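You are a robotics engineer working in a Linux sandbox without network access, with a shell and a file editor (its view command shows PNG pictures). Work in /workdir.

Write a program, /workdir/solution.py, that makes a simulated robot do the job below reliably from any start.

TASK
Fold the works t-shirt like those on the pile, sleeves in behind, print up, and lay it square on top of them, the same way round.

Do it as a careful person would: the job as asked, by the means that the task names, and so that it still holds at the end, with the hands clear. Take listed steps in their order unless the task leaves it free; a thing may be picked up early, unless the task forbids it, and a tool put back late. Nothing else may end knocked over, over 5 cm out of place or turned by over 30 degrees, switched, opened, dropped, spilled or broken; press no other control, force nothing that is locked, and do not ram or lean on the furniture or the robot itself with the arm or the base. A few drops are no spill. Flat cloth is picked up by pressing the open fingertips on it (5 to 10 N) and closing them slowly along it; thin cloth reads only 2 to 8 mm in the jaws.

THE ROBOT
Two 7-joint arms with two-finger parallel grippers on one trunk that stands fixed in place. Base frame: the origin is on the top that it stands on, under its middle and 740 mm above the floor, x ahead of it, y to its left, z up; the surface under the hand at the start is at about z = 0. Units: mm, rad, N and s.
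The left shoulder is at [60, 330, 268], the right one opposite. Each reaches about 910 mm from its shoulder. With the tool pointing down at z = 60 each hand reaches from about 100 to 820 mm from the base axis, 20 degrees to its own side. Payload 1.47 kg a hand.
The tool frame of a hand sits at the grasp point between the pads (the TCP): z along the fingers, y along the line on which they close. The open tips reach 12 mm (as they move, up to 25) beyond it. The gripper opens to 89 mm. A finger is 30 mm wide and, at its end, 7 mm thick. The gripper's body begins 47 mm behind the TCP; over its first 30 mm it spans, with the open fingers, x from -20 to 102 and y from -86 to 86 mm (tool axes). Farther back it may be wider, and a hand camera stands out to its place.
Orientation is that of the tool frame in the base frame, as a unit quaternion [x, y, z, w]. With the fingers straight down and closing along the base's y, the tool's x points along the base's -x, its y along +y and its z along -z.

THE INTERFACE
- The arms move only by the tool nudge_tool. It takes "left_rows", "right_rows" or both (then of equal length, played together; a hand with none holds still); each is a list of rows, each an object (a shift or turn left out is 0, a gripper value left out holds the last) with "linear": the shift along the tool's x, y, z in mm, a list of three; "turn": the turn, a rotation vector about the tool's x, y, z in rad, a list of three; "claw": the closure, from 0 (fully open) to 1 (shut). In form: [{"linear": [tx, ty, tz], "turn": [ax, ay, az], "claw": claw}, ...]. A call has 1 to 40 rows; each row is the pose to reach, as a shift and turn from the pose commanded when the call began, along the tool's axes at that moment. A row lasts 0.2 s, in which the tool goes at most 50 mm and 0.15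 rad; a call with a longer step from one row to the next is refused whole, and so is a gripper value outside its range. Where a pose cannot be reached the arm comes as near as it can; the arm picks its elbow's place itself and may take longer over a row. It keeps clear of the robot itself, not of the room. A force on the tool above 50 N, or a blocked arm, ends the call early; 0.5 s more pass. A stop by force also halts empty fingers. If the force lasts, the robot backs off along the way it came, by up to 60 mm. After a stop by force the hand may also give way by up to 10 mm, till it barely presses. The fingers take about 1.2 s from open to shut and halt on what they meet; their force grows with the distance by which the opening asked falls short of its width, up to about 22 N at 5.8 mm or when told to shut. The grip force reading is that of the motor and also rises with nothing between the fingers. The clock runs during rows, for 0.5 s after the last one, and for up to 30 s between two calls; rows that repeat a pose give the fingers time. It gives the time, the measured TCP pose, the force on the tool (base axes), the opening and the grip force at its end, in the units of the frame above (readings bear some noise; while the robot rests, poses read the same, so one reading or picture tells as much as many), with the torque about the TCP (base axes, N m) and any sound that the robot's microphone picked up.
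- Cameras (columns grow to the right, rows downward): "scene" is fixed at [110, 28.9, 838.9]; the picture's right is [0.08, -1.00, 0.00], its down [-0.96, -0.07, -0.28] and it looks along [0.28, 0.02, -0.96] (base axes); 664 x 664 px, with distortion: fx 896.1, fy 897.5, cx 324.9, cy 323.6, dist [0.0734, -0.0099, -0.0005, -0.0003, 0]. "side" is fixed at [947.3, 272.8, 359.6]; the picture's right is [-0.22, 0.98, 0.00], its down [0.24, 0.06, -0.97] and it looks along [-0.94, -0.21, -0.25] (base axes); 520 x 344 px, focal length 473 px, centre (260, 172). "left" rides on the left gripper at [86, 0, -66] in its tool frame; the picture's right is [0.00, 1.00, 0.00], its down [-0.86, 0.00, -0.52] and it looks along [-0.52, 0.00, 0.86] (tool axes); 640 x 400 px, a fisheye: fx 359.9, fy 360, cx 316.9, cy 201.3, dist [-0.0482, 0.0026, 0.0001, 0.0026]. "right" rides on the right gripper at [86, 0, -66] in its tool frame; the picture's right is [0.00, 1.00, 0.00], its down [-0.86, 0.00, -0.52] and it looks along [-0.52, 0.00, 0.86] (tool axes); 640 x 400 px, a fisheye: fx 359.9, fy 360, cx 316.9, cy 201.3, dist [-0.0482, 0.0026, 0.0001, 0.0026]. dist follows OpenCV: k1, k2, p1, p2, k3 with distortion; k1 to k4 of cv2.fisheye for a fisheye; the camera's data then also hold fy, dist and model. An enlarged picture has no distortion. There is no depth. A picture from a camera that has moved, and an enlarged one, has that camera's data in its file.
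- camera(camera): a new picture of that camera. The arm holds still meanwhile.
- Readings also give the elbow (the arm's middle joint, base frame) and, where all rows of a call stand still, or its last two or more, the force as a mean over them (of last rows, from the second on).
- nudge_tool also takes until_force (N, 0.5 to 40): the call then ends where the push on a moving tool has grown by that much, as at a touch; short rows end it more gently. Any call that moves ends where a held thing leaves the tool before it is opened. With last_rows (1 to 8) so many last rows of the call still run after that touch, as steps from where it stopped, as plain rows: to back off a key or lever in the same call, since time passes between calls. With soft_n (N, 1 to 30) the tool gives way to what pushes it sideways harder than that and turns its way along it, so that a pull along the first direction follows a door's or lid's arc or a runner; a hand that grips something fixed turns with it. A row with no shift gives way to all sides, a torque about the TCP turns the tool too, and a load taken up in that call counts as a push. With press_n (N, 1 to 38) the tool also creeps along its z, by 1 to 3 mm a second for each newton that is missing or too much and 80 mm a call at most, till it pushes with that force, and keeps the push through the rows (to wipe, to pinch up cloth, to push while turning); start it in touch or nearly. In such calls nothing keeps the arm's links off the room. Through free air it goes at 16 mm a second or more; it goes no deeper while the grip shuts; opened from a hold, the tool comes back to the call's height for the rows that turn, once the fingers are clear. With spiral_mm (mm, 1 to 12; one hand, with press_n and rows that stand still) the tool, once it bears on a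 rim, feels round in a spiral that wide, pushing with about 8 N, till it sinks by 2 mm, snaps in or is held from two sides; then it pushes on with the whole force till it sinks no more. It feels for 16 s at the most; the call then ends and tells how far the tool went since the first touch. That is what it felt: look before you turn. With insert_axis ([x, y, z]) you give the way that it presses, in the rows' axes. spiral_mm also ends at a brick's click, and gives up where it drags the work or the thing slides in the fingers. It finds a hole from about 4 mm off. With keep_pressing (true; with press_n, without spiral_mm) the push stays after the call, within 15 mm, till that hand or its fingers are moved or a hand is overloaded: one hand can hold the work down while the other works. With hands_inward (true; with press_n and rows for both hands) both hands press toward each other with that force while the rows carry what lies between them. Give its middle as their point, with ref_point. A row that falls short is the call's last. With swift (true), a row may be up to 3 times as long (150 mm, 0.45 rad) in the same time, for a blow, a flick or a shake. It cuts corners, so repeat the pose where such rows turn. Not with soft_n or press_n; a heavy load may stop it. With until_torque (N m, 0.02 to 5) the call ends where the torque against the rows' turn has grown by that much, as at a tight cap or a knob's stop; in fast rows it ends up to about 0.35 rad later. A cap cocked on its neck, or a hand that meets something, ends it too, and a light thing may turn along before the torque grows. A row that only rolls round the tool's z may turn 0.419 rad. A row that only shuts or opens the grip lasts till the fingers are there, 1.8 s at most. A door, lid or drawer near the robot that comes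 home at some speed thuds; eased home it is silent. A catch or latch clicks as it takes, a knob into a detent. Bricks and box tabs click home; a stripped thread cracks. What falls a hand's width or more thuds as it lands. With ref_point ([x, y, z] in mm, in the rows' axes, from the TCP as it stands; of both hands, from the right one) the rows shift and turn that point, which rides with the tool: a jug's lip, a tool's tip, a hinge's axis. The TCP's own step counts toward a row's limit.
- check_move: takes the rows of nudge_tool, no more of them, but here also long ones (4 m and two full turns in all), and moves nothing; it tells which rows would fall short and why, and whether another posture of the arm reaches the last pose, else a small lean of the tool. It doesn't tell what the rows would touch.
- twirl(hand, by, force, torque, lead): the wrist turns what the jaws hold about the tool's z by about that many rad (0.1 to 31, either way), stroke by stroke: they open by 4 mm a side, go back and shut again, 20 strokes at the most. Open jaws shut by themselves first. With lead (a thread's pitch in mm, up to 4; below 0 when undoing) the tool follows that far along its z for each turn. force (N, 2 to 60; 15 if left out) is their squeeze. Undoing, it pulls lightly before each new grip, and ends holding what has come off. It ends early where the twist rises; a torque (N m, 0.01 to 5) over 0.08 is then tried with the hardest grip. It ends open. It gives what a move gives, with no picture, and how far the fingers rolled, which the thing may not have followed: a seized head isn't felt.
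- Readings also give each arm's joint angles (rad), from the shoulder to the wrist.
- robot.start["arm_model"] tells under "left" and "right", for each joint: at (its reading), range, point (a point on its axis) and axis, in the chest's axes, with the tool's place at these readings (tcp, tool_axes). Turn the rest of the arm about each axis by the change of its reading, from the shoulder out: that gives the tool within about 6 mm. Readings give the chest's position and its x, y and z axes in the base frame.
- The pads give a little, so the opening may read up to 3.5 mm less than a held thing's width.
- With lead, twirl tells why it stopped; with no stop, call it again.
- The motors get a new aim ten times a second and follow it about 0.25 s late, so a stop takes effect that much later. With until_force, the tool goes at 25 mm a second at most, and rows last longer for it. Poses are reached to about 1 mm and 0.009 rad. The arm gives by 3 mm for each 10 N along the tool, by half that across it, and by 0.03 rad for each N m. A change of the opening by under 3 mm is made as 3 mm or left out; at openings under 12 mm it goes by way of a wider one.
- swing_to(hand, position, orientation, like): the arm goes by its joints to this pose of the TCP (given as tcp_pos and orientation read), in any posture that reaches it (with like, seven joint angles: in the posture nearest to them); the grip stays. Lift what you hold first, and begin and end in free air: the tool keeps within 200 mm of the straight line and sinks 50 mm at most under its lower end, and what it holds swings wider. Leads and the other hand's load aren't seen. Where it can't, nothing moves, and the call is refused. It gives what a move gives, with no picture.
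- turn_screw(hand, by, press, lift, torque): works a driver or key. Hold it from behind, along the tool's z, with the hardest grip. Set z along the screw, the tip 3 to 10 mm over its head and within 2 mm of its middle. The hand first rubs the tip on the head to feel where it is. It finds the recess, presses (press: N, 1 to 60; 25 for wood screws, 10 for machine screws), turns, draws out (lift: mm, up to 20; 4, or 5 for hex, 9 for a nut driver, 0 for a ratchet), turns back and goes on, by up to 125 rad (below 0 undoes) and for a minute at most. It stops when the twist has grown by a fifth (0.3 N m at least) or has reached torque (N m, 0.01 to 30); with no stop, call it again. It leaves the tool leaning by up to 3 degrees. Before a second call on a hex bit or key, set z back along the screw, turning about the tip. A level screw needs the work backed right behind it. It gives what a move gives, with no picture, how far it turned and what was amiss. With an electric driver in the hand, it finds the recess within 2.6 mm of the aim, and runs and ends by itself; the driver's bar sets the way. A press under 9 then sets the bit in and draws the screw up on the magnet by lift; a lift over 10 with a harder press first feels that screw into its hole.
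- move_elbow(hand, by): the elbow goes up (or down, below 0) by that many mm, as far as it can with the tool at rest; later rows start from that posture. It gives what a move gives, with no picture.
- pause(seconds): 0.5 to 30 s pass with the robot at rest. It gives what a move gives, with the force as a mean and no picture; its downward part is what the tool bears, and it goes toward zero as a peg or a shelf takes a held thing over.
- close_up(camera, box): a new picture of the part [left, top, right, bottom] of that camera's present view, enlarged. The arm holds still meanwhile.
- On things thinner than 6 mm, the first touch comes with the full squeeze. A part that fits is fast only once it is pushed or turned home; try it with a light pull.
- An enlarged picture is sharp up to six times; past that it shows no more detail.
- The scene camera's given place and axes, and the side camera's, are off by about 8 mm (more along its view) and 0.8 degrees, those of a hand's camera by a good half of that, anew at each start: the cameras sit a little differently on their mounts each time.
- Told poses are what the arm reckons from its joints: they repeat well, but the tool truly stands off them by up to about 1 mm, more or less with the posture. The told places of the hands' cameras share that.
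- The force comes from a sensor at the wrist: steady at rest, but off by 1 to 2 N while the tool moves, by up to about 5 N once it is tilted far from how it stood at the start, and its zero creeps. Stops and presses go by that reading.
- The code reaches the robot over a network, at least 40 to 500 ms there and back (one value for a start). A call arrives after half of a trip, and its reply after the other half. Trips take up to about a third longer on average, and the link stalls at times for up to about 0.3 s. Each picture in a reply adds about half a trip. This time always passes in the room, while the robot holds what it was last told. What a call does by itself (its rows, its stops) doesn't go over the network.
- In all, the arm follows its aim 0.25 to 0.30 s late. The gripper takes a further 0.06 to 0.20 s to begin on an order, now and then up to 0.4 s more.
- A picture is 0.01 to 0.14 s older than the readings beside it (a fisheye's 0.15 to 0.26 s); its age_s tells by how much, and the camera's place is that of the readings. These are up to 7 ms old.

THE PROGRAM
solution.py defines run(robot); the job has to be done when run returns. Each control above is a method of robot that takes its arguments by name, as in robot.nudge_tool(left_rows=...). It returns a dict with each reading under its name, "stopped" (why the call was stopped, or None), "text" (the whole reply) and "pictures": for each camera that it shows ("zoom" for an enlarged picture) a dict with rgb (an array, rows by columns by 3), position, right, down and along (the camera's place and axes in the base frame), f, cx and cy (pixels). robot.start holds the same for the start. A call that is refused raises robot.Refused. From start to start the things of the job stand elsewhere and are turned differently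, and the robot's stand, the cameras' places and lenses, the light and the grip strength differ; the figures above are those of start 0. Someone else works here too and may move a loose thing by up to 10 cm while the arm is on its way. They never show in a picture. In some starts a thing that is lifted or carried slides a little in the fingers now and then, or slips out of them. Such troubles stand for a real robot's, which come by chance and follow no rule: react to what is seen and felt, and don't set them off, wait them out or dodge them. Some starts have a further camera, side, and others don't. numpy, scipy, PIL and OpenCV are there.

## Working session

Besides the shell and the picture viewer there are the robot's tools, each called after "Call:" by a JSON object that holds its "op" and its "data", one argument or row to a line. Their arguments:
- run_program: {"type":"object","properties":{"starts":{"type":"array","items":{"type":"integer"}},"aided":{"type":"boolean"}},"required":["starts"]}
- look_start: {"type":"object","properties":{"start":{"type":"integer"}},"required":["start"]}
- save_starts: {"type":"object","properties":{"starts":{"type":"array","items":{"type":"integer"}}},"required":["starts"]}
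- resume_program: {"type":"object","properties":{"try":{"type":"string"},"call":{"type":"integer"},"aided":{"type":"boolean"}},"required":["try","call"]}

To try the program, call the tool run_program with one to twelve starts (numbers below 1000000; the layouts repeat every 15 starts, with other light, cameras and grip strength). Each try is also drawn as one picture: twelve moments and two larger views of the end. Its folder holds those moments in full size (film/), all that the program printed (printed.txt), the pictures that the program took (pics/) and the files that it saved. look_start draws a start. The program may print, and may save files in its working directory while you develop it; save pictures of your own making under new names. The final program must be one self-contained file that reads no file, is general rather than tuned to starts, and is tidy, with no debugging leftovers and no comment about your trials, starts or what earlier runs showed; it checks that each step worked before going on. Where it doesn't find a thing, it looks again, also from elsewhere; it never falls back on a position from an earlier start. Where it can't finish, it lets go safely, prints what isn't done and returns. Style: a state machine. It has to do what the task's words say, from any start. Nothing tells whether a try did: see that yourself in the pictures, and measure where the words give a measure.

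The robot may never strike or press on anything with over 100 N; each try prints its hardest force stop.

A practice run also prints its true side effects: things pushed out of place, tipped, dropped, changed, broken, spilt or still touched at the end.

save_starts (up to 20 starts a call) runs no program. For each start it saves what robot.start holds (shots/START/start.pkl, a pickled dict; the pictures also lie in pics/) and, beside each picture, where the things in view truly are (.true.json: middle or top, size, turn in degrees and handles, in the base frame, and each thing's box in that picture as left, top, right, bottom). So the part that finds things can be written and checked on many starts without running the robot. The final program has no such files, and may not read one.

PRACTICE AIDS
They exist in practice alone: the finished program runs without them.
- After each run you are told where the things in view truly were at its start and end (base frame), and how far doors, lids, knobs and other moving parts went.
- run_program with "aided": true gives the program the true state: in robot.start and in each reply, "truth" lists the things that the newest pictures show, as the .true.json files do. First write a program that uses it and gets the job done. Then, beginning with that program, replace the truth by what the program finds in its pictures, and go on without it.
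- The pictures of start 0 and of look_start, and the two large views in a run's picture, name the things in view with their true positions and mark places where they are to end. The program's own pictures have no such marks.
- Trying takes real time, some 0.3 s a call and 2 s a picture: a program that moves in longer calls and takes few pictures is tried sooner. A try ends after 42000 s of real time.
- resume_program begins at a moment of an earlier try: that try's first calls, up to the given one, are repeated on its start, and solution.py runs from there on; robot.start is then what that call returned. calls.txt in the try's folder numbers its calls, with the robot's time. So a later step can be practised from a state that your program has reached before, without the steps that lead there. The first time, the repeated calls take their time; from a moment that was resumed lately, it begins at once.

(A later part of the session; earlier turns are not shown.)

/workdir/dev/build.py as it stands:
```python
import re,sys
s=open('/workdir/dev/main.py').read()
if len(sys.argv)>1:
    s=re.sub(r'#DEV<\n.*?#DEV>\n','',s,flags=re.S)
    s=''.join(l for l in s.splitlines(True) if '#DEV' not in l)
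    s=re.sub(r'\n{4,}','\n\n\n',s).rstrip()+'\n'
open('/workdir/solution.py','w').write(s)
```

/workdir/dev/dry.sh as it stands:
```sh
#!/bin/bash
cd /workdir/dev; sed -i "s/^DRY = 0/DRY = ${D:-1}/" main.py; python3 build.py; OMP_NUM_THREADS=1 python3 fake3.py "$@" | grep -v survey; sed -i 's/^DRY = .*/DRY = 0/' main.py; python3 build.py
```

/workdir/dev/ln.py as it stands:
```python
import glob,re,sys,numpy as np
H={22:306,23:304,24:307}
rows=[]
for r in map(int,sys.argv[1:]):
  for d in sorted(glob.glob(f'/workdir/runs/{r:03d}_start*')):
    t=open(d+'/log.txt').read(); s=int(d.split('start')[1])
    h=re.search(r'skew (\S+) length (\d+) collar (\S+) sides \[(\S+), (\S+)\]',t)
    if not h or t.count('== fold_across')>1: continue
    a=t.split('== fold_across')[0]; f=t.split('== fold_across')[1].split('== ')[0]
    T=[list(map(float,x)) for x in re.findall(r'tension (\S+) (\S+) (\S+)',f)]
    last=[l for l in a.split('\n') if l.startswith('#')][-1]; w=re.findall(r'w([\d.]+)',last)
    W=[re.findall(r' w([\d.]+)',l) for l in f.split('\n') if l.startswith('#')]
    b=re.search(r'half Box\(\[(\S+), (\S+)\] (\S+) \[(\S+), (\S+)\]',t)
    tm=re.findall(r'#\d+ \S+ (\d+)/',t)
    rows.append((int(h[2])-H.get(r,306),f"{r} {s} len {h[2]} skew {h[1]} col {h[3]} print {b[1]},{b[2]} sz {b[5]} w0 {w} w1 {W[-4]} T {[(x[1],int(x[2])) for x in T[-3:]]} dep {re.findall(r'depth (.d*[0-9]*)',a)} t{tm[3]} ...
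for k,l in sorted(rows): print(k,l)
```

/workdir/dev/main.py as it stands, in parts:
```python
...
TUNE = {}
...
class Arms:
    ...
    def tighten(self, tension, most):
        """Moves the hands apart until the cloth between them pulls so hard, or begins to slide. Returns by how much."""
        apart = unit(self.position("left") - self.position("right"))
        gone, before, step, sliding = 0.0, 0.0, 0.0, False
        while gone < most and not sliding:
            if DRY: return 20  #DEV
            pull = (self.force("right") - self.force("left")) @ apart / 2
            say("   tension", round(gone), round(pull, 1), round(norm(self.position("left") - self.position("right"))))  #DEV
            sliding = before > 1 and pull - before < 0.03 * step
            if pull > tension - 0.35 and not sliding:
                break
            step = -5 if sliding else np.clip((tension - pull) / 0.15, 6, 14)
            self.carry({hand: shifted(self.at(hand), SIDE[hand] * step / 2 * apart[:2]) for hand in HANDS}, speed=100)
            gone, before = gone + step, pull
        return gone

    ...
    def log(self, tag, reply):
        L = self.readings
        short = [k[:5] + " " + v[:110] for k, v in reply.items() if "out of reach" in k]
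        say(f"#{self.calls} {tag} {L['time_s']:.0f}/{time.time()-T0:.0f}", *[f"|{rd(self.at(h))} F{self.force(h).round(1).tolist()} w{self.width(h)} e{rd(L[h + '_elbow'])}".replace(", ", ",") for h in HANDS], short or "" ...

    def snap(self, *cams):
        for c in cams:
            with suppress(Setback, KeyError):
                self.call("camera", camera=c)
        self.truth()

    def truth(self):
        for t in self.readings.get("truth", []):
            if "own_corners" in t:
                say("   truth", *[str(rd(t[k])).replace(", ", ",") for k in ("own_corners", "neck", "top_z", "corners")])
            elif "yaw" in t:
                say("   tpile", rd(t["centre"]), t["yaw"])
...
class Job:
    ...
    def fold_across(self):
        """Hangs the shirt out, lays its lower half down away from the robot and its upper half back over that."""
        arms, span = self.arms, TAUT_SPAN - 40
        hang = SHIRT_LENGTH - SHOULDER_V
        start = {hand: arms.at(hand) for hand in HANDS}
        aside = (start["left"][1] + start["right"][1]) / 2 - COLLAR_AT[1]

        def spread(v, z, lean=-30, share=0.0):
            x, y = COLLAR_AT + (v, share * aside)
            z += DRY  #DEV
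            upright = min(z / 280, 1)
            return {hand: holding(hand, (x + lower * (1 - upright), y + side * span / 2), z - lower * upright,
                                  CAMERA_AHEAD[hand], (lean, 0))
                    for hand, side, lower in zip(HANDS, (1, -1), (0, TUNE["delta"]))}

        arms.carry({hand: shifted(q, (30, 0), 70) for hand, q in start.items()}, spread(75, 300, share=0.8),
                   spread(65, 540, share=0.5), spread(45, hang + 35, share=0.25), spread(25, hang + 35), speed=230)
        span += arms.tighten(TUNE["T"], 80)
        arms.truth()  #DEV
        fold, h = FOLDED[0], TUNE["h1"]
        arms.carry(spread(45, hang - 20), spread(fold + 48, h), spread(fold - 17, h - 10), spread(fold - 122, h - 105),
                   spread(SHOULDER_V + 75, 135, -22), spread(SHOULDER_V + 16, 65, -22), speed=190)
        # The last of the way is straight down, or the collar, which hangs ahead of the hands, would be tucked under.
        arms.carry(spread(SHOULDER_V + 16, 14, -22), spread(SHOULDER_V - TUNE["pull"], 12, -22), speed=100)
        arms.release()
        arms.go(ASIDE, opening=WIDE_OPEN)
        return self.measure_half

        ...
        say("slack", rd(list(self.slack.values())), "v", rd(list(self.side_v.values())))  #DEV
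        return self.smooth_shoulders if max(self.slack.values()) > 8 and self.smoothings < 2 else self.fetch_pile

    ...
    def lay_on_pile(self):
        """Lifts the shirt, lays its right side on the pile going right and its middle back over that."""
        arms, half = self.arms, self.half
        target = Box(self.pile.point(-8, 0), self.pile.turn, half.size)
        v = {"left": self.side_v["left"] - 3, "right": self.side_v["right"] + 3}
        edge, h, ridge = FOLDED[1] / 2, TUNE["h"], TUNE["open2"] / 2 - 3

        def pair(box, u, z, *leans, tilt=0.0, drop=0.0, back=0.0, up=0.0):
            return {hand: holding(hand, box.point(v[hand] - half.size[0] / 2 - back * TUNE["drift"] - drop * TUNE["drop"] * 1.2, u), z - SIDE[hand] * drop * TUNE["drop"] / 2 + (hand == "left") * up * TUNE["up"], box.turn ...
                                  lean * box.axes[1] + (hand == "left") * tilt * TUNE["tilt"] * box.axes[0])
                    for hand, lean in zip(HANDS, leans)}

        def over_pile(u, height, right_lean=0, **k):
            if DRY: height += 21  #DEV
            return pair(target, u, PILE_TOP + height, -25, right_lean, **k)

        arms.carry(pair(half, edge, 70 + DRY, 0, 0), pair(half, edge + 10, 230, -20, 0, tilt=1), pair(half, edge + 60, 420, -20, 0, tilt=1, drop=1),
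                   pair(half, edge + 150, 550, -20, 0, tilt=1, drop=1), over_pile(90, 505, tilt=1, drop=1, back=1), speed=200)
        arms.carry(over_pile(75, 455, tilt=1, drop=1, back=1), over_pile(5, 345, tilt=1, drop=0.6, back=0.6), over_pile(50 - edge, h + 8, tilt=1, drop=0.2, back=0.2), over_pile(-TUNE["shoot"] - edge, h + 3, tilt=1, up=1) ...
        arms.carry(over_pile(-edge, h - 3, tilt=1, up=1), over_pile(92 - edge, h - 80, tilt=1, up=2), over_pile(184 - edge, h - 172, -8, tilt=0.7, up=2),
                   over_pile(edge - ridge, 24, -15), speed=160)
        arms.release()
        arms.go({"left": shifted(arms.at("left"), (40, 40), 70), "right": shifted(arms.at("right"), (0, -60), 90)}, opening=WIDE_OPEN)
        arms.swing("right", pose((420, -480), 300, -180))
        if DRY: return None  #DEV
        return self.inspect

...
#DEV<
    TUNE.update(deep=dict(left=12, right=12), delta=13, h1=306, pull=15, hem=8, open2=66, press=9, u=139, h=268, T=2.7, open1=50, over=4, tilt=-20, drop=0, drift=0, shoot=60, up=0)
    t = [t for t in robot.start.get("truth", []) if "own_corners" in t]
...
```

View /workdir/pics/v.png

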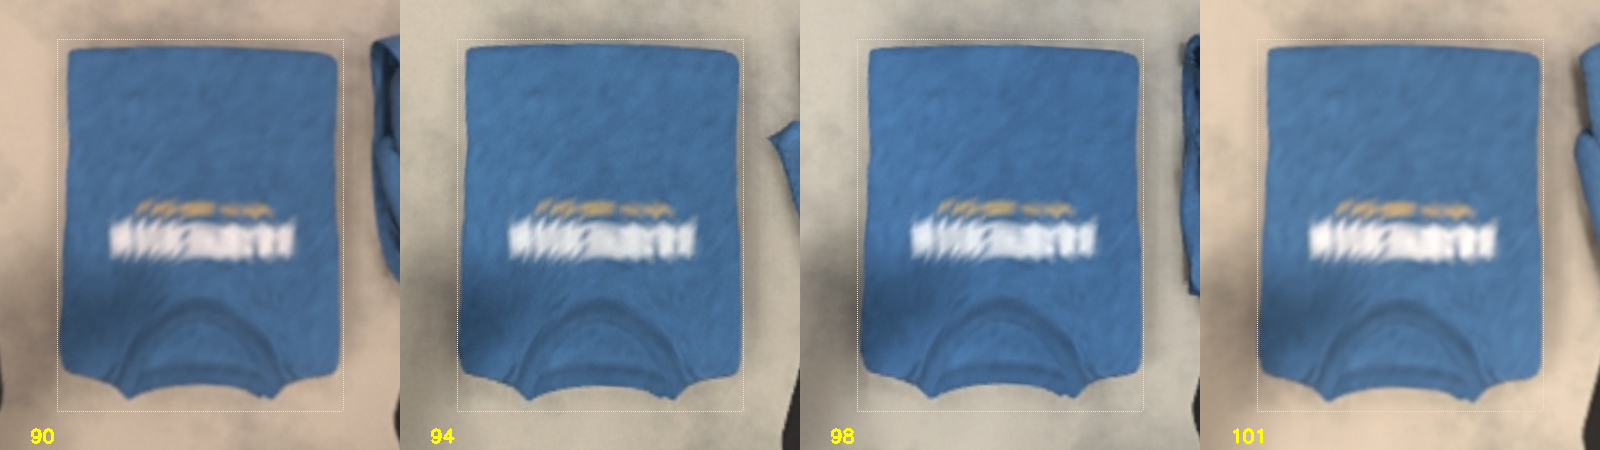

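```bash
cd /workdir; cp dev/main.py dev/main33.py
python3 - <<'E'
s=open('dev/main.py').read()
def rep(a,b):
    global s
    assert s.count(a)==1,(s.count(a),a)
    s=s.replace(a,b)
rep("sliding = before > 1 and pull - before < 0.03 * step","sliding = gone > 15 and before > 1 and pull - before < 0.03 * step    # at first the cloth still swings")
rep('back=0.0, up=0.0):','back=0.0, twist=0.0):')
rep(' + (hand == "left") * up * TUNE["up"],',',')
rep('drop * TUNE["drop"] * 1.2, u)','drop * TUNE["drop"] * 1.2, u + (hand == "left") * twist * TUNE["twist"])')
rep('h + 3, tilt=1, up=1)','h + 3, tilt=1, twist=1)')
rep('over_pile(-edge, h - 3, tilt=1, up=1), over_pile(92 - edge, h - 80, tilt=1, up=2)','over_pile(-edge, h - 3, tilt=1, twist=0.7), over_pile(92 - edge, h - 80, tilt=1)')
rep('tilt=0.7, up=2)','tilt=0.7)')
rep('tilt=-20, drop=0, drift=0, shoot=60, up=0','tilt=-20, drop=25, drift=25, shoot=62, twist=27')
open('dev/main.py','w').write(s)
E
dev/dry.sh 0 1 2 3 4 5 6 7 8 9 10 11 12 13 14 2>&1 | grep -v "^==" | cut -c1-200
```

```text
(no output)
```

Call:
{"op": "run_program", "data": {
  "starts": [102,103,104,105,106,107,108,109,110,111,112,113]
}}

```text
start 102: the program ran to its end; ended at 147 s after 77 calls; force stops 0; side effects: none; picture: runs/034_start102/film.png
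truly, at the start (base frame, mm): blue works t-shirt middle [309.0, -99.0, 12.0], its own corners (two of the hem, then the upper outer ends) [[618.0, -289.0, 10.0], [526.0, 132.0, 2.0], [136.0, 198.0, 7.0], [199.0, -327.0, 40.0]], the middle of its top edge [161.0, -99.0, 2.0], 57% lying open; folded works t-shirt middle [355.0, 446.0, 29.0], turned 90.0 degrees; folded works t-shirt middle [337.0, 454.0, 9.0], turned 88.0 degrees
truly, at the end (base frame, mm): blue works t-shirt middle [371.0, 450.0, 51.0], its own corners (two of the hem, then the upper outer ends) [[276.0, 430.0, 48.0], [254.0, 508.0, 51.0], [303.0, 420.0, 61.0], [291.0, 476.0, 40.0]], the middle of its top edge [218.0, 448.0, 41.0], 29% lying open; folded works t-shirt middle [357.0, 446.0, 29.0], turned 91.0 degrees; folded works t-shirt middle [340.0, 448.0, 9.0], turned 89.0 degrees
Done: the shirt lies folded on the pile.

start 103: the program ran to its end; ended at 173 s after 77 calls; force stops 0; side effects: none; picture: runs/034_start103/film.png
truly, at the start (base frame, mm): blue works t-shirt middle [317.0, 69.0, 12.0], its own corners (two of the hem, then the upper outer ends) [[583.0, -176.0, 10.0], [574.0, 253.0, 2.0], [204.0, 394.0, 7.0], [165.0, -133.0, 40.0]], the middle of its top edge [171.0, 98.0, 2.0], 57% lying open; folded works t-shirt middle [328.0, 576.0, 29.0], turned 85.0 degrees; folded works t-shirt middle [312.0, 591.0, 9.0], turned 82.0 degrees
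truly, at the end (base frame, mm): blue works t-shirt middle [356.0, 580.0, 52.0], its own corners (two of the hem, then the upper outer ends) [[281.0, 590.0, 51.0], [251.0, 654.0, 45.0], [284.0, 531.0, 55.0], [282.0, 618.0, 49.0]], the middle of its top edge [167.0, 591.0, 41.0], 30% lying open; folded works t-shirt middle [340.0, 577.0, 29.0], turned 86.0 degrees; folded works t-shirt middle [324.0, 586.0, 9.0], turned 84.0 degrees; yellow hex key middle [330.0, -830.0, 45.0], turned 90.0 degrees
Done: the shirt lies folded on the pile.

start 104: the program ran to its end; ended at 155 s after 81 calls; force stops 0; side effects: none; picture: runs/034_start104/film.png
truly, at the start (base frame, mm): blue works t-shirt middle [332.0, 46.0, 12.0], its own corners (two of the hem, then the upper outer ends) [[632.0, -156.0, 10.0], [558.0, 267.0, 2.0], [171.0, 351.0, 7.0], [212.0, -177.0, 40.0]], the middle of its top edge [183.0, 53.0, 2.0], 56% lying open
truly, at the end (base frame, mm): blue works t-shirt middle [366.0, 646.0, 52.0], its own corners (two of the hem, then the upper outer ends) [[268.0, 597.0, 50.0], [226.0, 660.0, 49.0], [314.0, 585.0, 56.0], [273.0, 663.0, 40.0]], the middle of its top edge [206.0, 580.0, 41.0], 28% lying open; folded works t-shirt middle [360.0, 636.0, 29.0], turned 112.0 degrees; folded works t-shirt middle [347.0, 640.0, 9.0], turned 110.0 degrees; yellow hex key middle [330.0, -830.0, 45.0], turned 90.0 degrees
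Done: the shirt lies folded on the pile.

start 105: the program ran to its end; ended at 172 s after 78 calls; force stops 0; side effects: none; picture: runs/034_start105/film.png
truly, at the start (base frame, mm): blue works t-shirt middle [329.0, 128.0, 12.0], its own corners (two of the hem, then the upper outer ends) [[611.0, -98.0, 10.0], [572.0, 330.0, 2.0], [193.0, 444.0, 7.0], [191.0, -84.0, 40.0]], the middle of its top edge [181.0, 147.0, 2.0], 56% lying open; folded works t-shirt middle [397.0, 670.0, 29.0], turned 82.0 degrees; folded works t-shirt middle [382.0, 682.0, 9.0], turned 80.0 degrees
truly, at the end (base frame, mm): blue works t-shirt middle [409.0, 678.0, 52.0], its own corners (two of the hem, then the upper outer ends) [[265.0, 640.0, 41.0], [310.0, 701.0, 54.0], [331.0, 642.0, 45.0], [367.0, 722.0, 46.0]], the middle of its top edge [246.0, 684.0, 44.0], 28% lying open; yellow hex key middle [330.0, -780.0, 45.0], turned 90.0 degrees; folded works t-shirt middle [403.0, 672.0, 29.0], turned 84.0 degrees; folded works t-shirt middle [387.0, 683.0, 9.0], turned 82.0 degrees
Done: the shirt lies folded on the pile.

start 106: the program ran to its end; ended at 180 s after 91 calls; force stops 0; side effects: none; picture: runs/034_start106/film.png
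truly, at the start (base frame, mm): blue works t-shirt middle [327.0, 36.0, 12.0], its own corners (two of the hem, then the upper outer ends) [[621.0, -176.0, 10.0], [561.0, 250.0, 2.0], [176.0, 345.0, 7.0], [201.0, -183.0, 40.0]], the middle of its top edge [179.0, 47.0, 2.0], 56% lying open; folded works t-shirt middle [350.0, 607.0, 29.0], turned 75.0 degrees; folded works t-shirt middle [338.0, 612.0, 9.0], turned 72.0 degrees
truly, at the end (base frame, mm): blue works t-shirt middle [371.0, 617.0, 54.0], its own corners (two of the hem, then the upper outer ends) [[226.0, 583.0, 41.0], [295.0, 637.0, 41.0], [356.0, 684.0, 56.0], [340.0, 650.0, 45.0]], the middle of its top edge [208.0, 643.0, 41.0], 28% lying open; folded works t-shirt middle [361.0, 609.0, 29.0], turned 77.0 degrees; folded works t-shirt middle [347.0, 613.0, 9.0], turned 75.0 degrees; yellow hex key middle [330.0, -830.0, 45.0], turned 90.0 degrees
Done: the shirt lies folded on the pile.

start 107: the program ran to its end; ended at 156 s after 80 calls; force stops 0; side effects: none; picture: runs/034_start107/film.png
truly, at the start (base frame, mm): blue works t-shirt middle [319.0, 43.0, 12.0], its own corners (two of the hem, then the upper outer ends) [[592.0, -194.0, 10.0], [571.0, 235.0, 2.0], [196.0, 365.0, 7.0], [173.0, -164.0, 40.0]], the middle of its top edge [172.0, 68.0, 2.0], 56% lying open; folded works t-shirt middle [312.0, 610.0, 29.0], turned 99.0 degrees; folded works t-shirt middle [295.0, 606.0, 9.0], turned 96.0 degrees
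truly, at the end (base frame, mm): blue works t-shirt middle [321.0, 620.0, 51.0], its own corners (two of the hem, then the upper outer ends) [[224.0, 602.0, 50.0], [203.0, 681.0, 45.0], [262.0, 584.0, 52.0], [223.0, 655.0, 40.0]], the middle of its top edge [142.0, 590.0, 41.0], 29% lying open; folded works t-shirt middle [315.0, 614.0, 29.0], turned 101.0 degrees; folded works t-shirt middle [301.0, 608.0, 9.0], turned 98.0 degrees; yellow hex key middle [330.0, -830.0, 45.0], turned 90.0 degrees
Done: the shirt lies folded on the pile.

start 108: the program ran to its end; ended at 155 s after 78 calls; force stops 0; side effects: none; picture: runs/034_start108/film.png
truly, at the start (base frame, mm): blue works t-shirt middle [308.0, -146.0, 12.0], its own corners (two of the hem, then the upper outer ends) [[613.0, -341.0, 10.0], [528.0, 81.0, 2.0], [139.0, 154.0, 7.0], [194.0, -372.0, 40.0]], the middle of its top edge [159.0, -143.0, 2.0], 56% lying open; folded works t-shirt middle [366.0, 401.0, 29.0], turned 98.0 degrees; folded works t-shirt middle [349.0, 399.0, 9.0], turned 95.0 degrees
truly, at the end (base frame, mm): blue works t-shirt middle [376.0, 412.0, 52.0], its own corners (two of the hem, then the upper outer ends) [[293.0, 405.0, 48.0], [258.0, 459.0, 44.0], [306.0, 365.0, 59.0], [292.0, 426.0, 40.0]], the middle of its top edge [190.0, 379.0, 41.0], 30% lying open; folded works t-shirt middle [363.0, 405.0, 29.0], turned 99.0 degrees; folded works t-shirt middle [348.0, 398.0, 9.0], turned 97.0 degrees
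Done: the shirt lies folded on the pile.

start 109: the program ran to its end; ended at 151 s after 77 calls; force stops 0; side effects: none; picture: runs/034_start109/film.png
truly, at the start (base frame, mm): blue works t-shirt middle [333.0, 86.0, 12.0], its own corners (two of the hem, then the upper outer ends) [[620.0, -135.0, 10.0], [573.0, 292.0, 2.0], [192.0, 400.0, 7.0], [199.0, -129.0, 40.0]], the middle of its top edge [185.0, 102.0, 2.0], 57% lying open; folded works t-shirt middle [335.0, 588.0, 29.0], turned 88.0 degrees; folded works t-shirt middle [318.0, 599.0, 9.0], turned 86.0 degrees
truly, at the end (base frame, mm): blue works t-shirt middle [351.0, 599.0, 52.0], its own corners (two of the hem, then the upper outer ends) [[218.0, 539.0, 45.0], [232.0, 607.0, 41.0], [327.0, 637.0, 65.0], [304.0, 645.0, 46.0]], the middle of its top edge [181.0, 593.0, 41.0], 28% lying open; folded works t-shirt middle [340.0, 593.0, 29.0], turned 90.0 degrees; folded works t-shirt middle [323.0, 596.0, 9.0], turned 88.0 degrees; yellow hex key middle [330.0, -830.0, 45.0], turned 90.0 degrees
Done: the shirt lies folded on the pile.

start 110: the program ran to its end; ended at 178 s after 90 calls; force stops 0; side effects: none; picture: runs/034_start110/film.png
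truly, at the start (base frame, mm): blue works t-shirt middle [345.0, 77.0, 12.0], its own corners (two of the hem, then the upper outer ends) [[637.0, -137.0, 10.0], [580.0, 289.0, 2.0], [197.0, 388.0, 7.0], [216.0, -137.0, 40.0]], the middle of its top edge [197.0, 90.0, 2.0], 57% lying open; folded works t-shirt middle [360.0, 627.0, 29.0], turned 88.0 degrees
truly, at the end (base frame, mm): blue works t-shirt middle [373.0, 633.0, 52.0], its own corners (two of the hem, then the upper outer ends) [[279.0, 645.0, 55.0], [275.0, 714.0, 45.0], [300.0, 611.0, 53.0], [288.0, 685.0, 40.0]], the middle of its top edge [194.0, 639.0, 41.0], 29% lying open; folded works t-shirt middle [364.0, 628.0, 29.0], turned 89.0 degrees; folded works t-shirt middle [347.0, 633.0, 9.0], turned 87.0 degrees; yellow hex key middle [330.0, -830.0, 45.0], turned 90.0 degrees
Done: the shirt lies folded on the pile.

start 111: the program ran to its end; ended at 151 s after 81 calls; force stops 0; side effects: none; picture: runs/034_start111/film.png
truly, at the start (base frame, mm): blue works t-shirt middle [343.0, 70.0, 12.0], its own corners (two of the hem, then the upper outer ends) [[642.0, -133.0, 10.0], [570.0, 291.0, 2.0], [183.0, 375.0, 7.0], [222.0, -152.0, 41.0]], the middle of its top edge [194.0, 78.0, 2.0], 57% lying open
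truly, at the end (base frame, mm): blue works t-shirt middle [411.0, 636.0, 54.0], its own corners (two of the hem, then the upper outer ends) [[314.0, 620.0, 42.0], [312.0, 638.0, 42.0], [373.0, 638.0, 61.0], [366.0, 662.0, 41.0]], the middle of its top edge [243.0, 646.0, 41.0], 29% lying open; folded works t-shirt middle [392.0, 634.0, 29.0], turned 86.0 degrees; folded works t-shirt middle [376.0, 643.0, 9.0], turned 84.0 degrees; yellow hex key middle [330.0, -830.0, 45.0], turned 90.0 degrees
Done: the shirt lies folded on the pile.

start 112: the program ran to its end; ended at 162 s after 77 calls; force stops 0; side effects: none; picture: runs/034_start112/film.png
truly, at the start (base frame, mm): blue works t-shirt middle [320.0, -158.0, 12.0], its own corners (two of the hem, then the upper outer ends) [[641.0, -325.0, 10.0], [519.0, 88.0, 2.0], [125.0, 126.0, 7.0], [226.0, -393.0, 41.0]], the middle of its top edge [171.0, -168.0, 2.0], 56% lying open
truly, at the end (base frame, mm): blue works t-shirt middle [398.0, 429.0, 51.0], its own corners (two of the hem, then the upper outer ends) [[298.0, 367.0, 45.0], [261.0, 427.0, 42.0], [353.0, 358.0, 54.0], [307.0, 458.0, 40.0]], the middle of its top edge [235.0, 379.0, 41.0], 28% lying open; folded works t-shirt middle [396.0, 426.0, 29.0], turned 108.0 degrees; folded works t-shirt middle [383.0, 426.0, 9.0], turned 107.0 degrees
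Done: the shirt lies folded on the pile.

start 113: the program ran to its end; ended at 145 s after 79 calls; force stops 0; side effects: none; picture: runs/034_start113/film.png
truly, at the start (base frame, mm): blue works t-shirt middle [348.0, 75.0, 12.0], its own corners (two of the hem, then the upper outer ends) [[635.0, -146.0, 10.0], [588.0, 281.0, 2.0], [207.0, 389.0, 7.0], [215.0, -140.0, 40.0]], the middle of its top edge [200.0, 91.0, 2.0], 57% lying open
truly, at the end (base frame, mm): blue works t-shirt middle [381.0, 616.0, 52.0], its own corners (two of the hem, then the upper outer ends) [[265.0, 627.0, 50.0], [283.0, 689.0, 45.0], [307.0, 582.0, 59.0], [324.0, 685.0, 40.0]], the middle of its top edge [216.0, 671.0, 41.0], 28% lying open; folded works t-shirt middle [370.0, 617.0, 29.0], turned 76.0 degrees; folded works t-shirt middle [357.0, 619.0, 9.0], turned 73.0 degrees; yellow hex key middle [330.0, -830.0, 45.0], turned 90.0 degrees
Done: the shirt lies folded on the pile.
```

```bash
cd /workdir; dev/py pk.py 34 -2; dev/py ln.py 34 | cut -c1-170
```

```text
102 Box([390, 141] -4.6 [372, 281]) print Box([342, 145] -6.8 [37, 184]) [-51, 1] top 
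103 Box([391, 135] -4.8 [391, 281]) print Box([333, 140] -4.7 [35, 189]) [-54, 2] top 
104 Box([404, 137] 8.4 [370, 285]) print Box([360, 125] 7.2 [36, 183]) [-49, 0] top 
105 Box([387, 160] -5.3 [359, 288]) print Box([350, 163] -2.3 [37, 179]) [-44, 2] top 
106 Box([384, 149] -4.3 [358, 285]) print Box([344, 155] -1.8 [37, 177]) [-47, 3] top 
107 Box([381, 130] -4.5 [367, 280]) print Box([333, 132] -5.0 [34, 184]) [-55, -1] top 
108 Box([397, 155] -6.0 [378, 281]) print Box([343, 161] -6.9 [36, 182]) [-55, 3] top 
109 Box([385, 148] -6.4 [356, 280]) print Box([347, 153] -3.0 [36, 180]) [-43, 1] top 
110 Box([385, 144] -4.4 [377, 284]) print Box([336, 142] -6.5 [36, 182]) [-56, -2] top 
111 Box([397, 146] -5.3 [359, 291]) print Box([350, 153] -2.7 [37, 186]) [-47, 0] top 
112 Box([397, 126] 2.0 [364, 281]) print Box([351, 125] 2.1 [37, 182]) [-55, 0] top 
113 Box([386, 150] -5.8 [367, 281]) print Box([340, 159] -5.4 [36, 183]) [-52, 3] top 
42 34 109 len 348 skew 0.9 col 9 print 362,-305 sz 180 w0 [3.5, 5.1] w1 [3.5, 5.1] T [(0.3, 382), (1.3, 395), (2.5, 404)] dep [12, 12] t11
43 34 105 len 349 skew 2.9 col 4 print 361,-298 sz 180 w0 [4.9, 5.5] w1 [4.9, 5.5] T [(1.3, 393), (2.1, 401), (2.5, 407)] dep [21, 12] t17
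44 34 106 len 350 skew 3.1 col 14 print 356,-299 sz 179 w0 [4.9, 4.9] w1 [4.6, 5.3] T [(0.8, 386), (1.6, 399), (2.4, 406)] dep [12, 12] t11
44 34 111 len 350 skew 0.8 col 15 print 349,-309 sz 184 w0 [5.6, 4.8] w1 [3.6, 4.8] T [(1.8, 405), (2.2, 411), (2.6, 417)] dep [12, 12] t10
50 34 112 len 356 skew -0.9 col 5 print 360,-304 sz 183 w0 [4.2, 4.2] w1 [3.4, 4.2] T [(1.0, 391), (1.6, 402), (2.5, 409)] dep [12, 12] t14
51 34 104 len 357 skew -1.7 col 10 print 357,-303 sz 186 w0 [4.8, 4.1] w1 [4.8, 4.1] T [(1.5, 401), (2.3, 409), (3.1, 415)] dep [12, 12] t11
54 34 113 len 360 skew -0.8 col 14 print 352,-307 sz 182 w0 [4.1, 4.1] w1 [4.1, 4.1] T [(0.8, 393), (1.6, 405), (2.5, 412)] dep [12, 12] t10
58 34 102 len 364 skew -2.9 col 14 print 355,-302 sz 185 w0 [4.0, 4.4] w1 [3.6, 4.0] T [(1.0, 393), (2.0, 403), (2.7, 410)] dep [12, 12] t12
58 34 107 len 364 skew -4.3 col 15 print 360,-301 sz 182 w0 [3.6, 4.0] w1 [3.6, 4.0] T [(0.9, 391), (1.9, 402), (2.0, 408)] dep [12, 12] t16
60 34 110 len 366 skew -1.8 col 16 print 348,-307 sz 181 w0 [3.6, 4.0] w1 [3.6, 3.6] T [(1.4, 402), (2.0, 410), (2.9, 416)] dep [12, 12] t16
66 34 108 len 372 skew -0.0 col 15 print 350,-304 sz 186 w0 [3.1, 3.8] w1 [3.1, 3.8] T [(1.8, 401), (2.3, 407), (2.9, 412)] dep [12, 19] t12
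68 34 103 len 374 skew -3.2 col 14 print 351,-312 sz 189 w0 [4.5, 3.8] w1 [4.5, 3.8] T [(0.8, 391), (2.1, 403), (2.7, 409)] dep [12, 12] t17
```

View /workdir/pics/v.png

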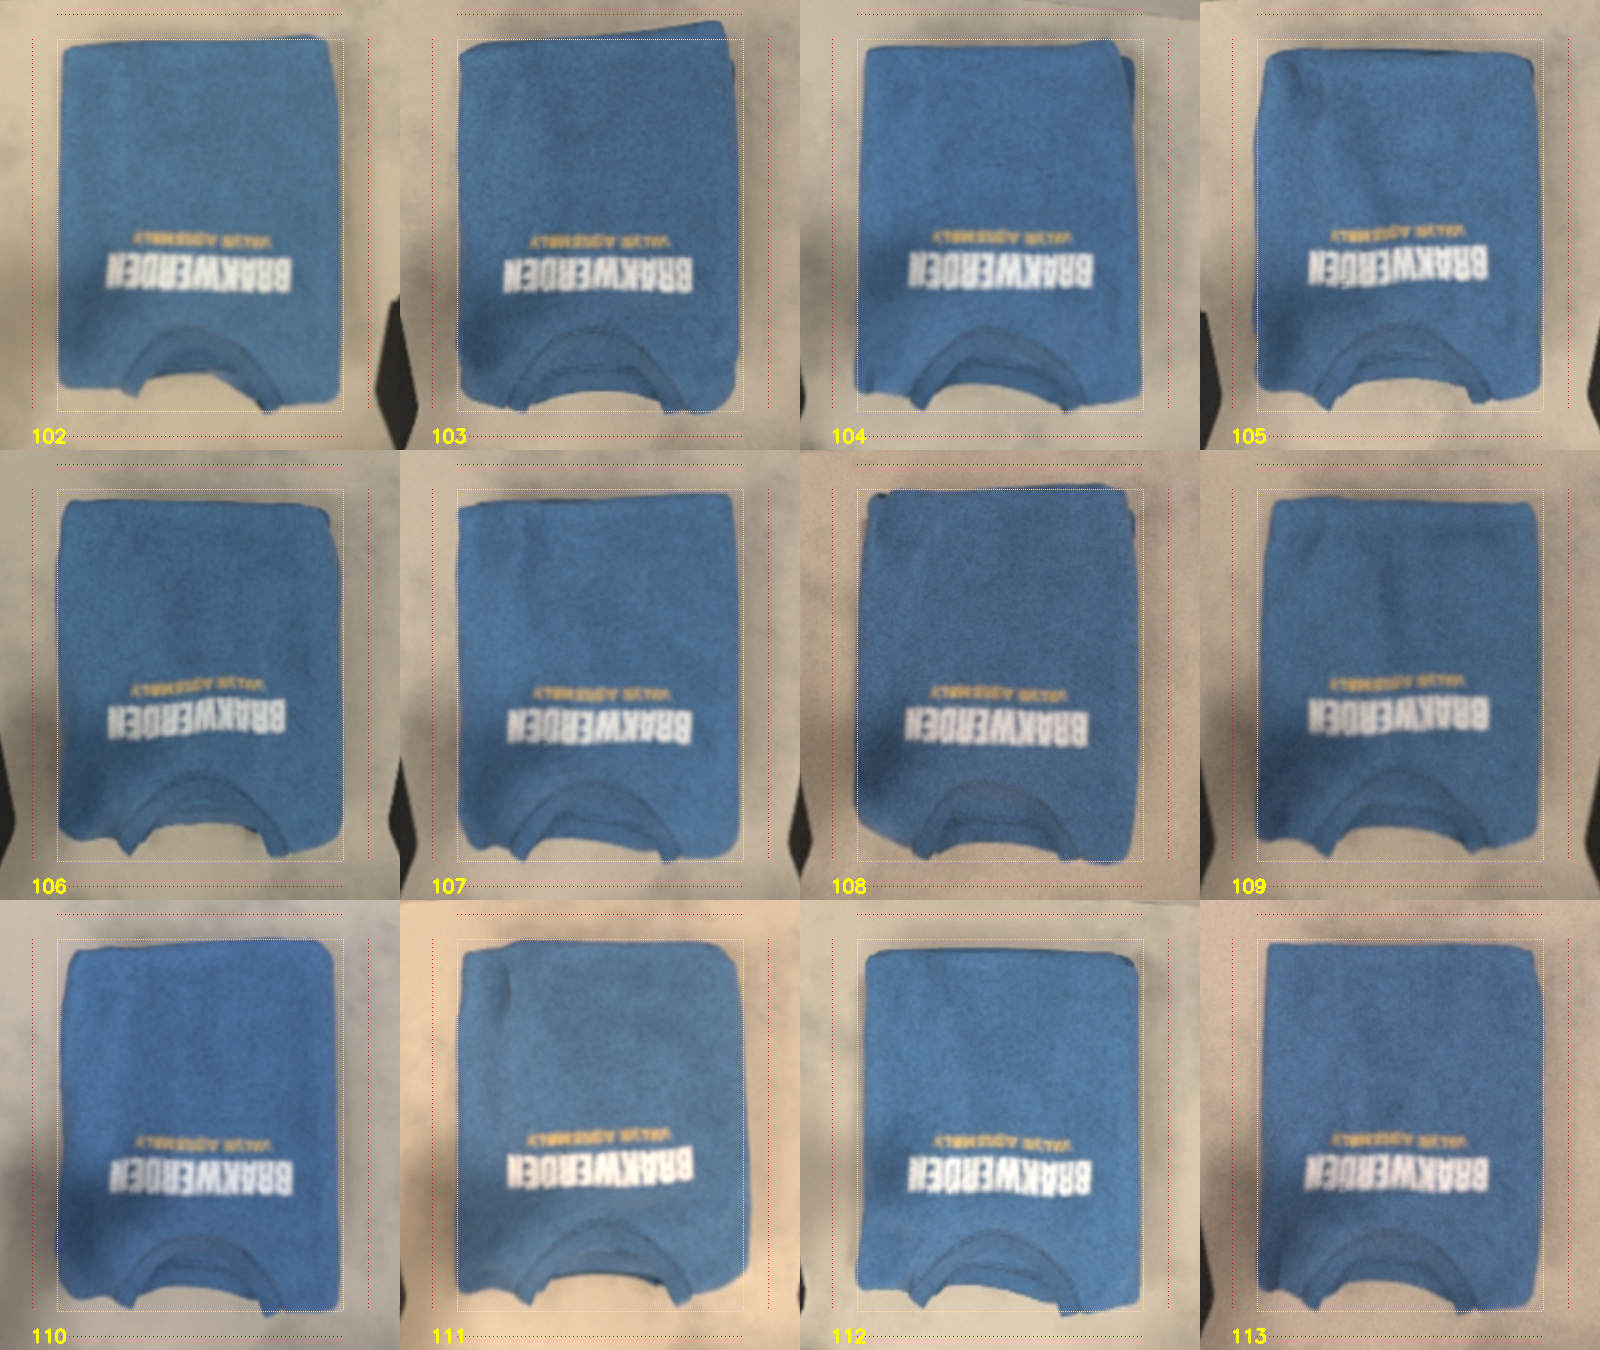

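```bash
cd /workdir; cp dev/main.py dev/main34.py; cat > dev/hg.py <<'E'
import glob,re,sys,numpy as np,ast
H={20:(316,0),22:(306,10),23:(304,12),24:(307,13)}
X=[]
for r in map(int,sys.argv[1:]):
  for d in sorted(glob.glob(f'/workdir/runs/{r:03d}_start*')):
    t=open(d+'/log.txt').read(); s=int(d.split('start')[1])
    h=re.search(r'skew (\S+) length (\d+)',t)
    if not h or t.count('== fold_across')>1: continue
    f=t.split('== fold_across')[1].split('== ')[0]
    m=re.search(r'truth (\S+) (\S+) (\S+)',f)
    if not m: continue
    c=np.array(ast.literal_eval(m[1])); n=ast.literal_eval(m[2])
    l=[l for l in f[:m.start()].split('\n') if l.startswith('#')][-1]; z=[ast.literal_eval(x)[2] for x in re.findall(r'\|(\[.*?\])',l)]
    h1,de=H.get(r,(306,13))
    X.append([r,s,int(h[2])-h1,float(h[1]),c[0,2],c[1,2],n[2],c[2,2],c[3,2],*z]); print(X[-1])
X=np.array(X)
for name,y,cols in (('len',X[:,2],[4,5]),('len',X[:,2],[4,5,6]),('skew',X[:,3],[4,5])):
    A=np.c_[X[:,cols]-X[:,cols].mean(0),np.ones(len(X))]; k=np.linalg.lstsq(A,y,rcond=None)[0]; print(name,cols,k.round(2),'sd',y.std().round(1),'->',(y-A@k).std().round(1))
E
dev/py hg.py 23 24
```

```text
[23, 60, 57, 0.7, np.int64(64), np.int64(70), 608, np.int64(521), np.int64(517), 662, 658]
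[23, 61, 56, 2.6, np.int64(56), np.int64(73), 603, np.int64(531), np.int64(519), 663, 659]
[23, 64, 62, -1.4, np.int64(78), np.int64(67), 618, np.int64(539), np.int64(516), 663, 658]
[23, 67, 57, -0.2, np.int64(81), np.int64(73), 604, np.int64(529), np.int64(516), 662, 656]
[23, 68, 61, -0.6, np.int64(75), np.int64(72), 613, np.int64(526), np.int64(522), 664, 658]
[23, 70, 58, 0.5, np.int64(61), np.int64(69), 623, np.int64(521), np.int64(521), 664, 660]
[23, 72, 67, -1.7, np.int64(88), np.int64(68), 599, np.int64(522), np.int64(525), 664, 658]
[23, 73, 54, -0.4, np.int64(65), np.int64(75), 609, np.int64(525), np.int64(515), 665, 657]
[23, 74, 65, -1.3, np.int64(84), np.int64(76), 604, np.int64(529), np.int64(523), 664, 658]
[24, 48, 57, -2.2, np.int64(89), np.int64(56), 602, np.int64(518), np.int64(514), 662, 656]
[24, 62, 48, -2.1, np.int64(67), np.int64(57), 619, np.int64(508), np.int64(518), 663, 657]
[24, 75, 73, -2.2, np.int64(82), np.int64(72), 594, np.int64(513), np.int64(520), 664, 656]
[24, 76, 48, -1.2, np.int64(58), np.int64(57), 624, np.int64(522), np.int64(509), 664, 656]
[24, 81, 65, -0.1, np.int64(89), np.int64(68), 609, np.int64(520), np.int64(522), 663, 657]
[24, 82, 49, -0.4, np.int64(72), np.int64(61), 615, np.int64(516), np.int64(520), 662, 656]
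[24, 83, 53, -0.7, np.int64(67), np.int64(55), 613, np.int64(517), np.int64(513), 663, 657]
[24, 84, 56, -3.6, np.int64(85), np.int64(57), 611, np.int64(527), np.int64(516), 664, 655]
[24, 85, 56, -3.0, np.int64(88), np.int64(58), 601, np.int64(517), np.int64(525), 664, 656]
[24, 86, 42, 3.1, np.int64(57), np.int64(63), 618, np.int64(522), np.int64(510), 666, 656]
[24, 87, 43, 0.9, np.int64(53), np.int64(57), 602, np.int64(514), np.int64(507), 664, 657]
[24, 89, 48, -3.5, np.int64(72), np.int64(55), 598, np.int64(516), np.int64(509), 663, 655]
len [4, 5] [ 0.41  0.59 55.95] sd 7.7 -> 3.8
len [4, 5, 6] [ 4.000e-01  5.800e-01 -3.000e-02  5.595e+01] sd 7.7 -> 3.8
skew [4, 5] [-0.1  0.1 -0.8] sd 1.7 -> 1.1
```

```bash
cd /workdir; python3 - <<'E'
s=open('dev/main.py').read()
def rep(a,b):
    global s
    assert s.count(a)==1,(s.count(a),a)
    s=s.replace(a,b)
rep('''        span += arms.tighten(TUNE["T"], 80)
        arms.truth()  #DEV
''','''        span += arms.tighten(TUNE["T"], 80)
        arms.snap("left", "right")  #DEV
''')
rep('''        return self.smooth_shoulders if max''','''        if TUNE.get("half_only"): return None  #DEV
        return self.smooth_shoulders if max''')
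rep('shoot=62, twist=27','shoot=62, twist=27, half_only=1')
open('dev/main.py','w').write(s)
E
python3 dev/build.py
```

```text
(no output)
```

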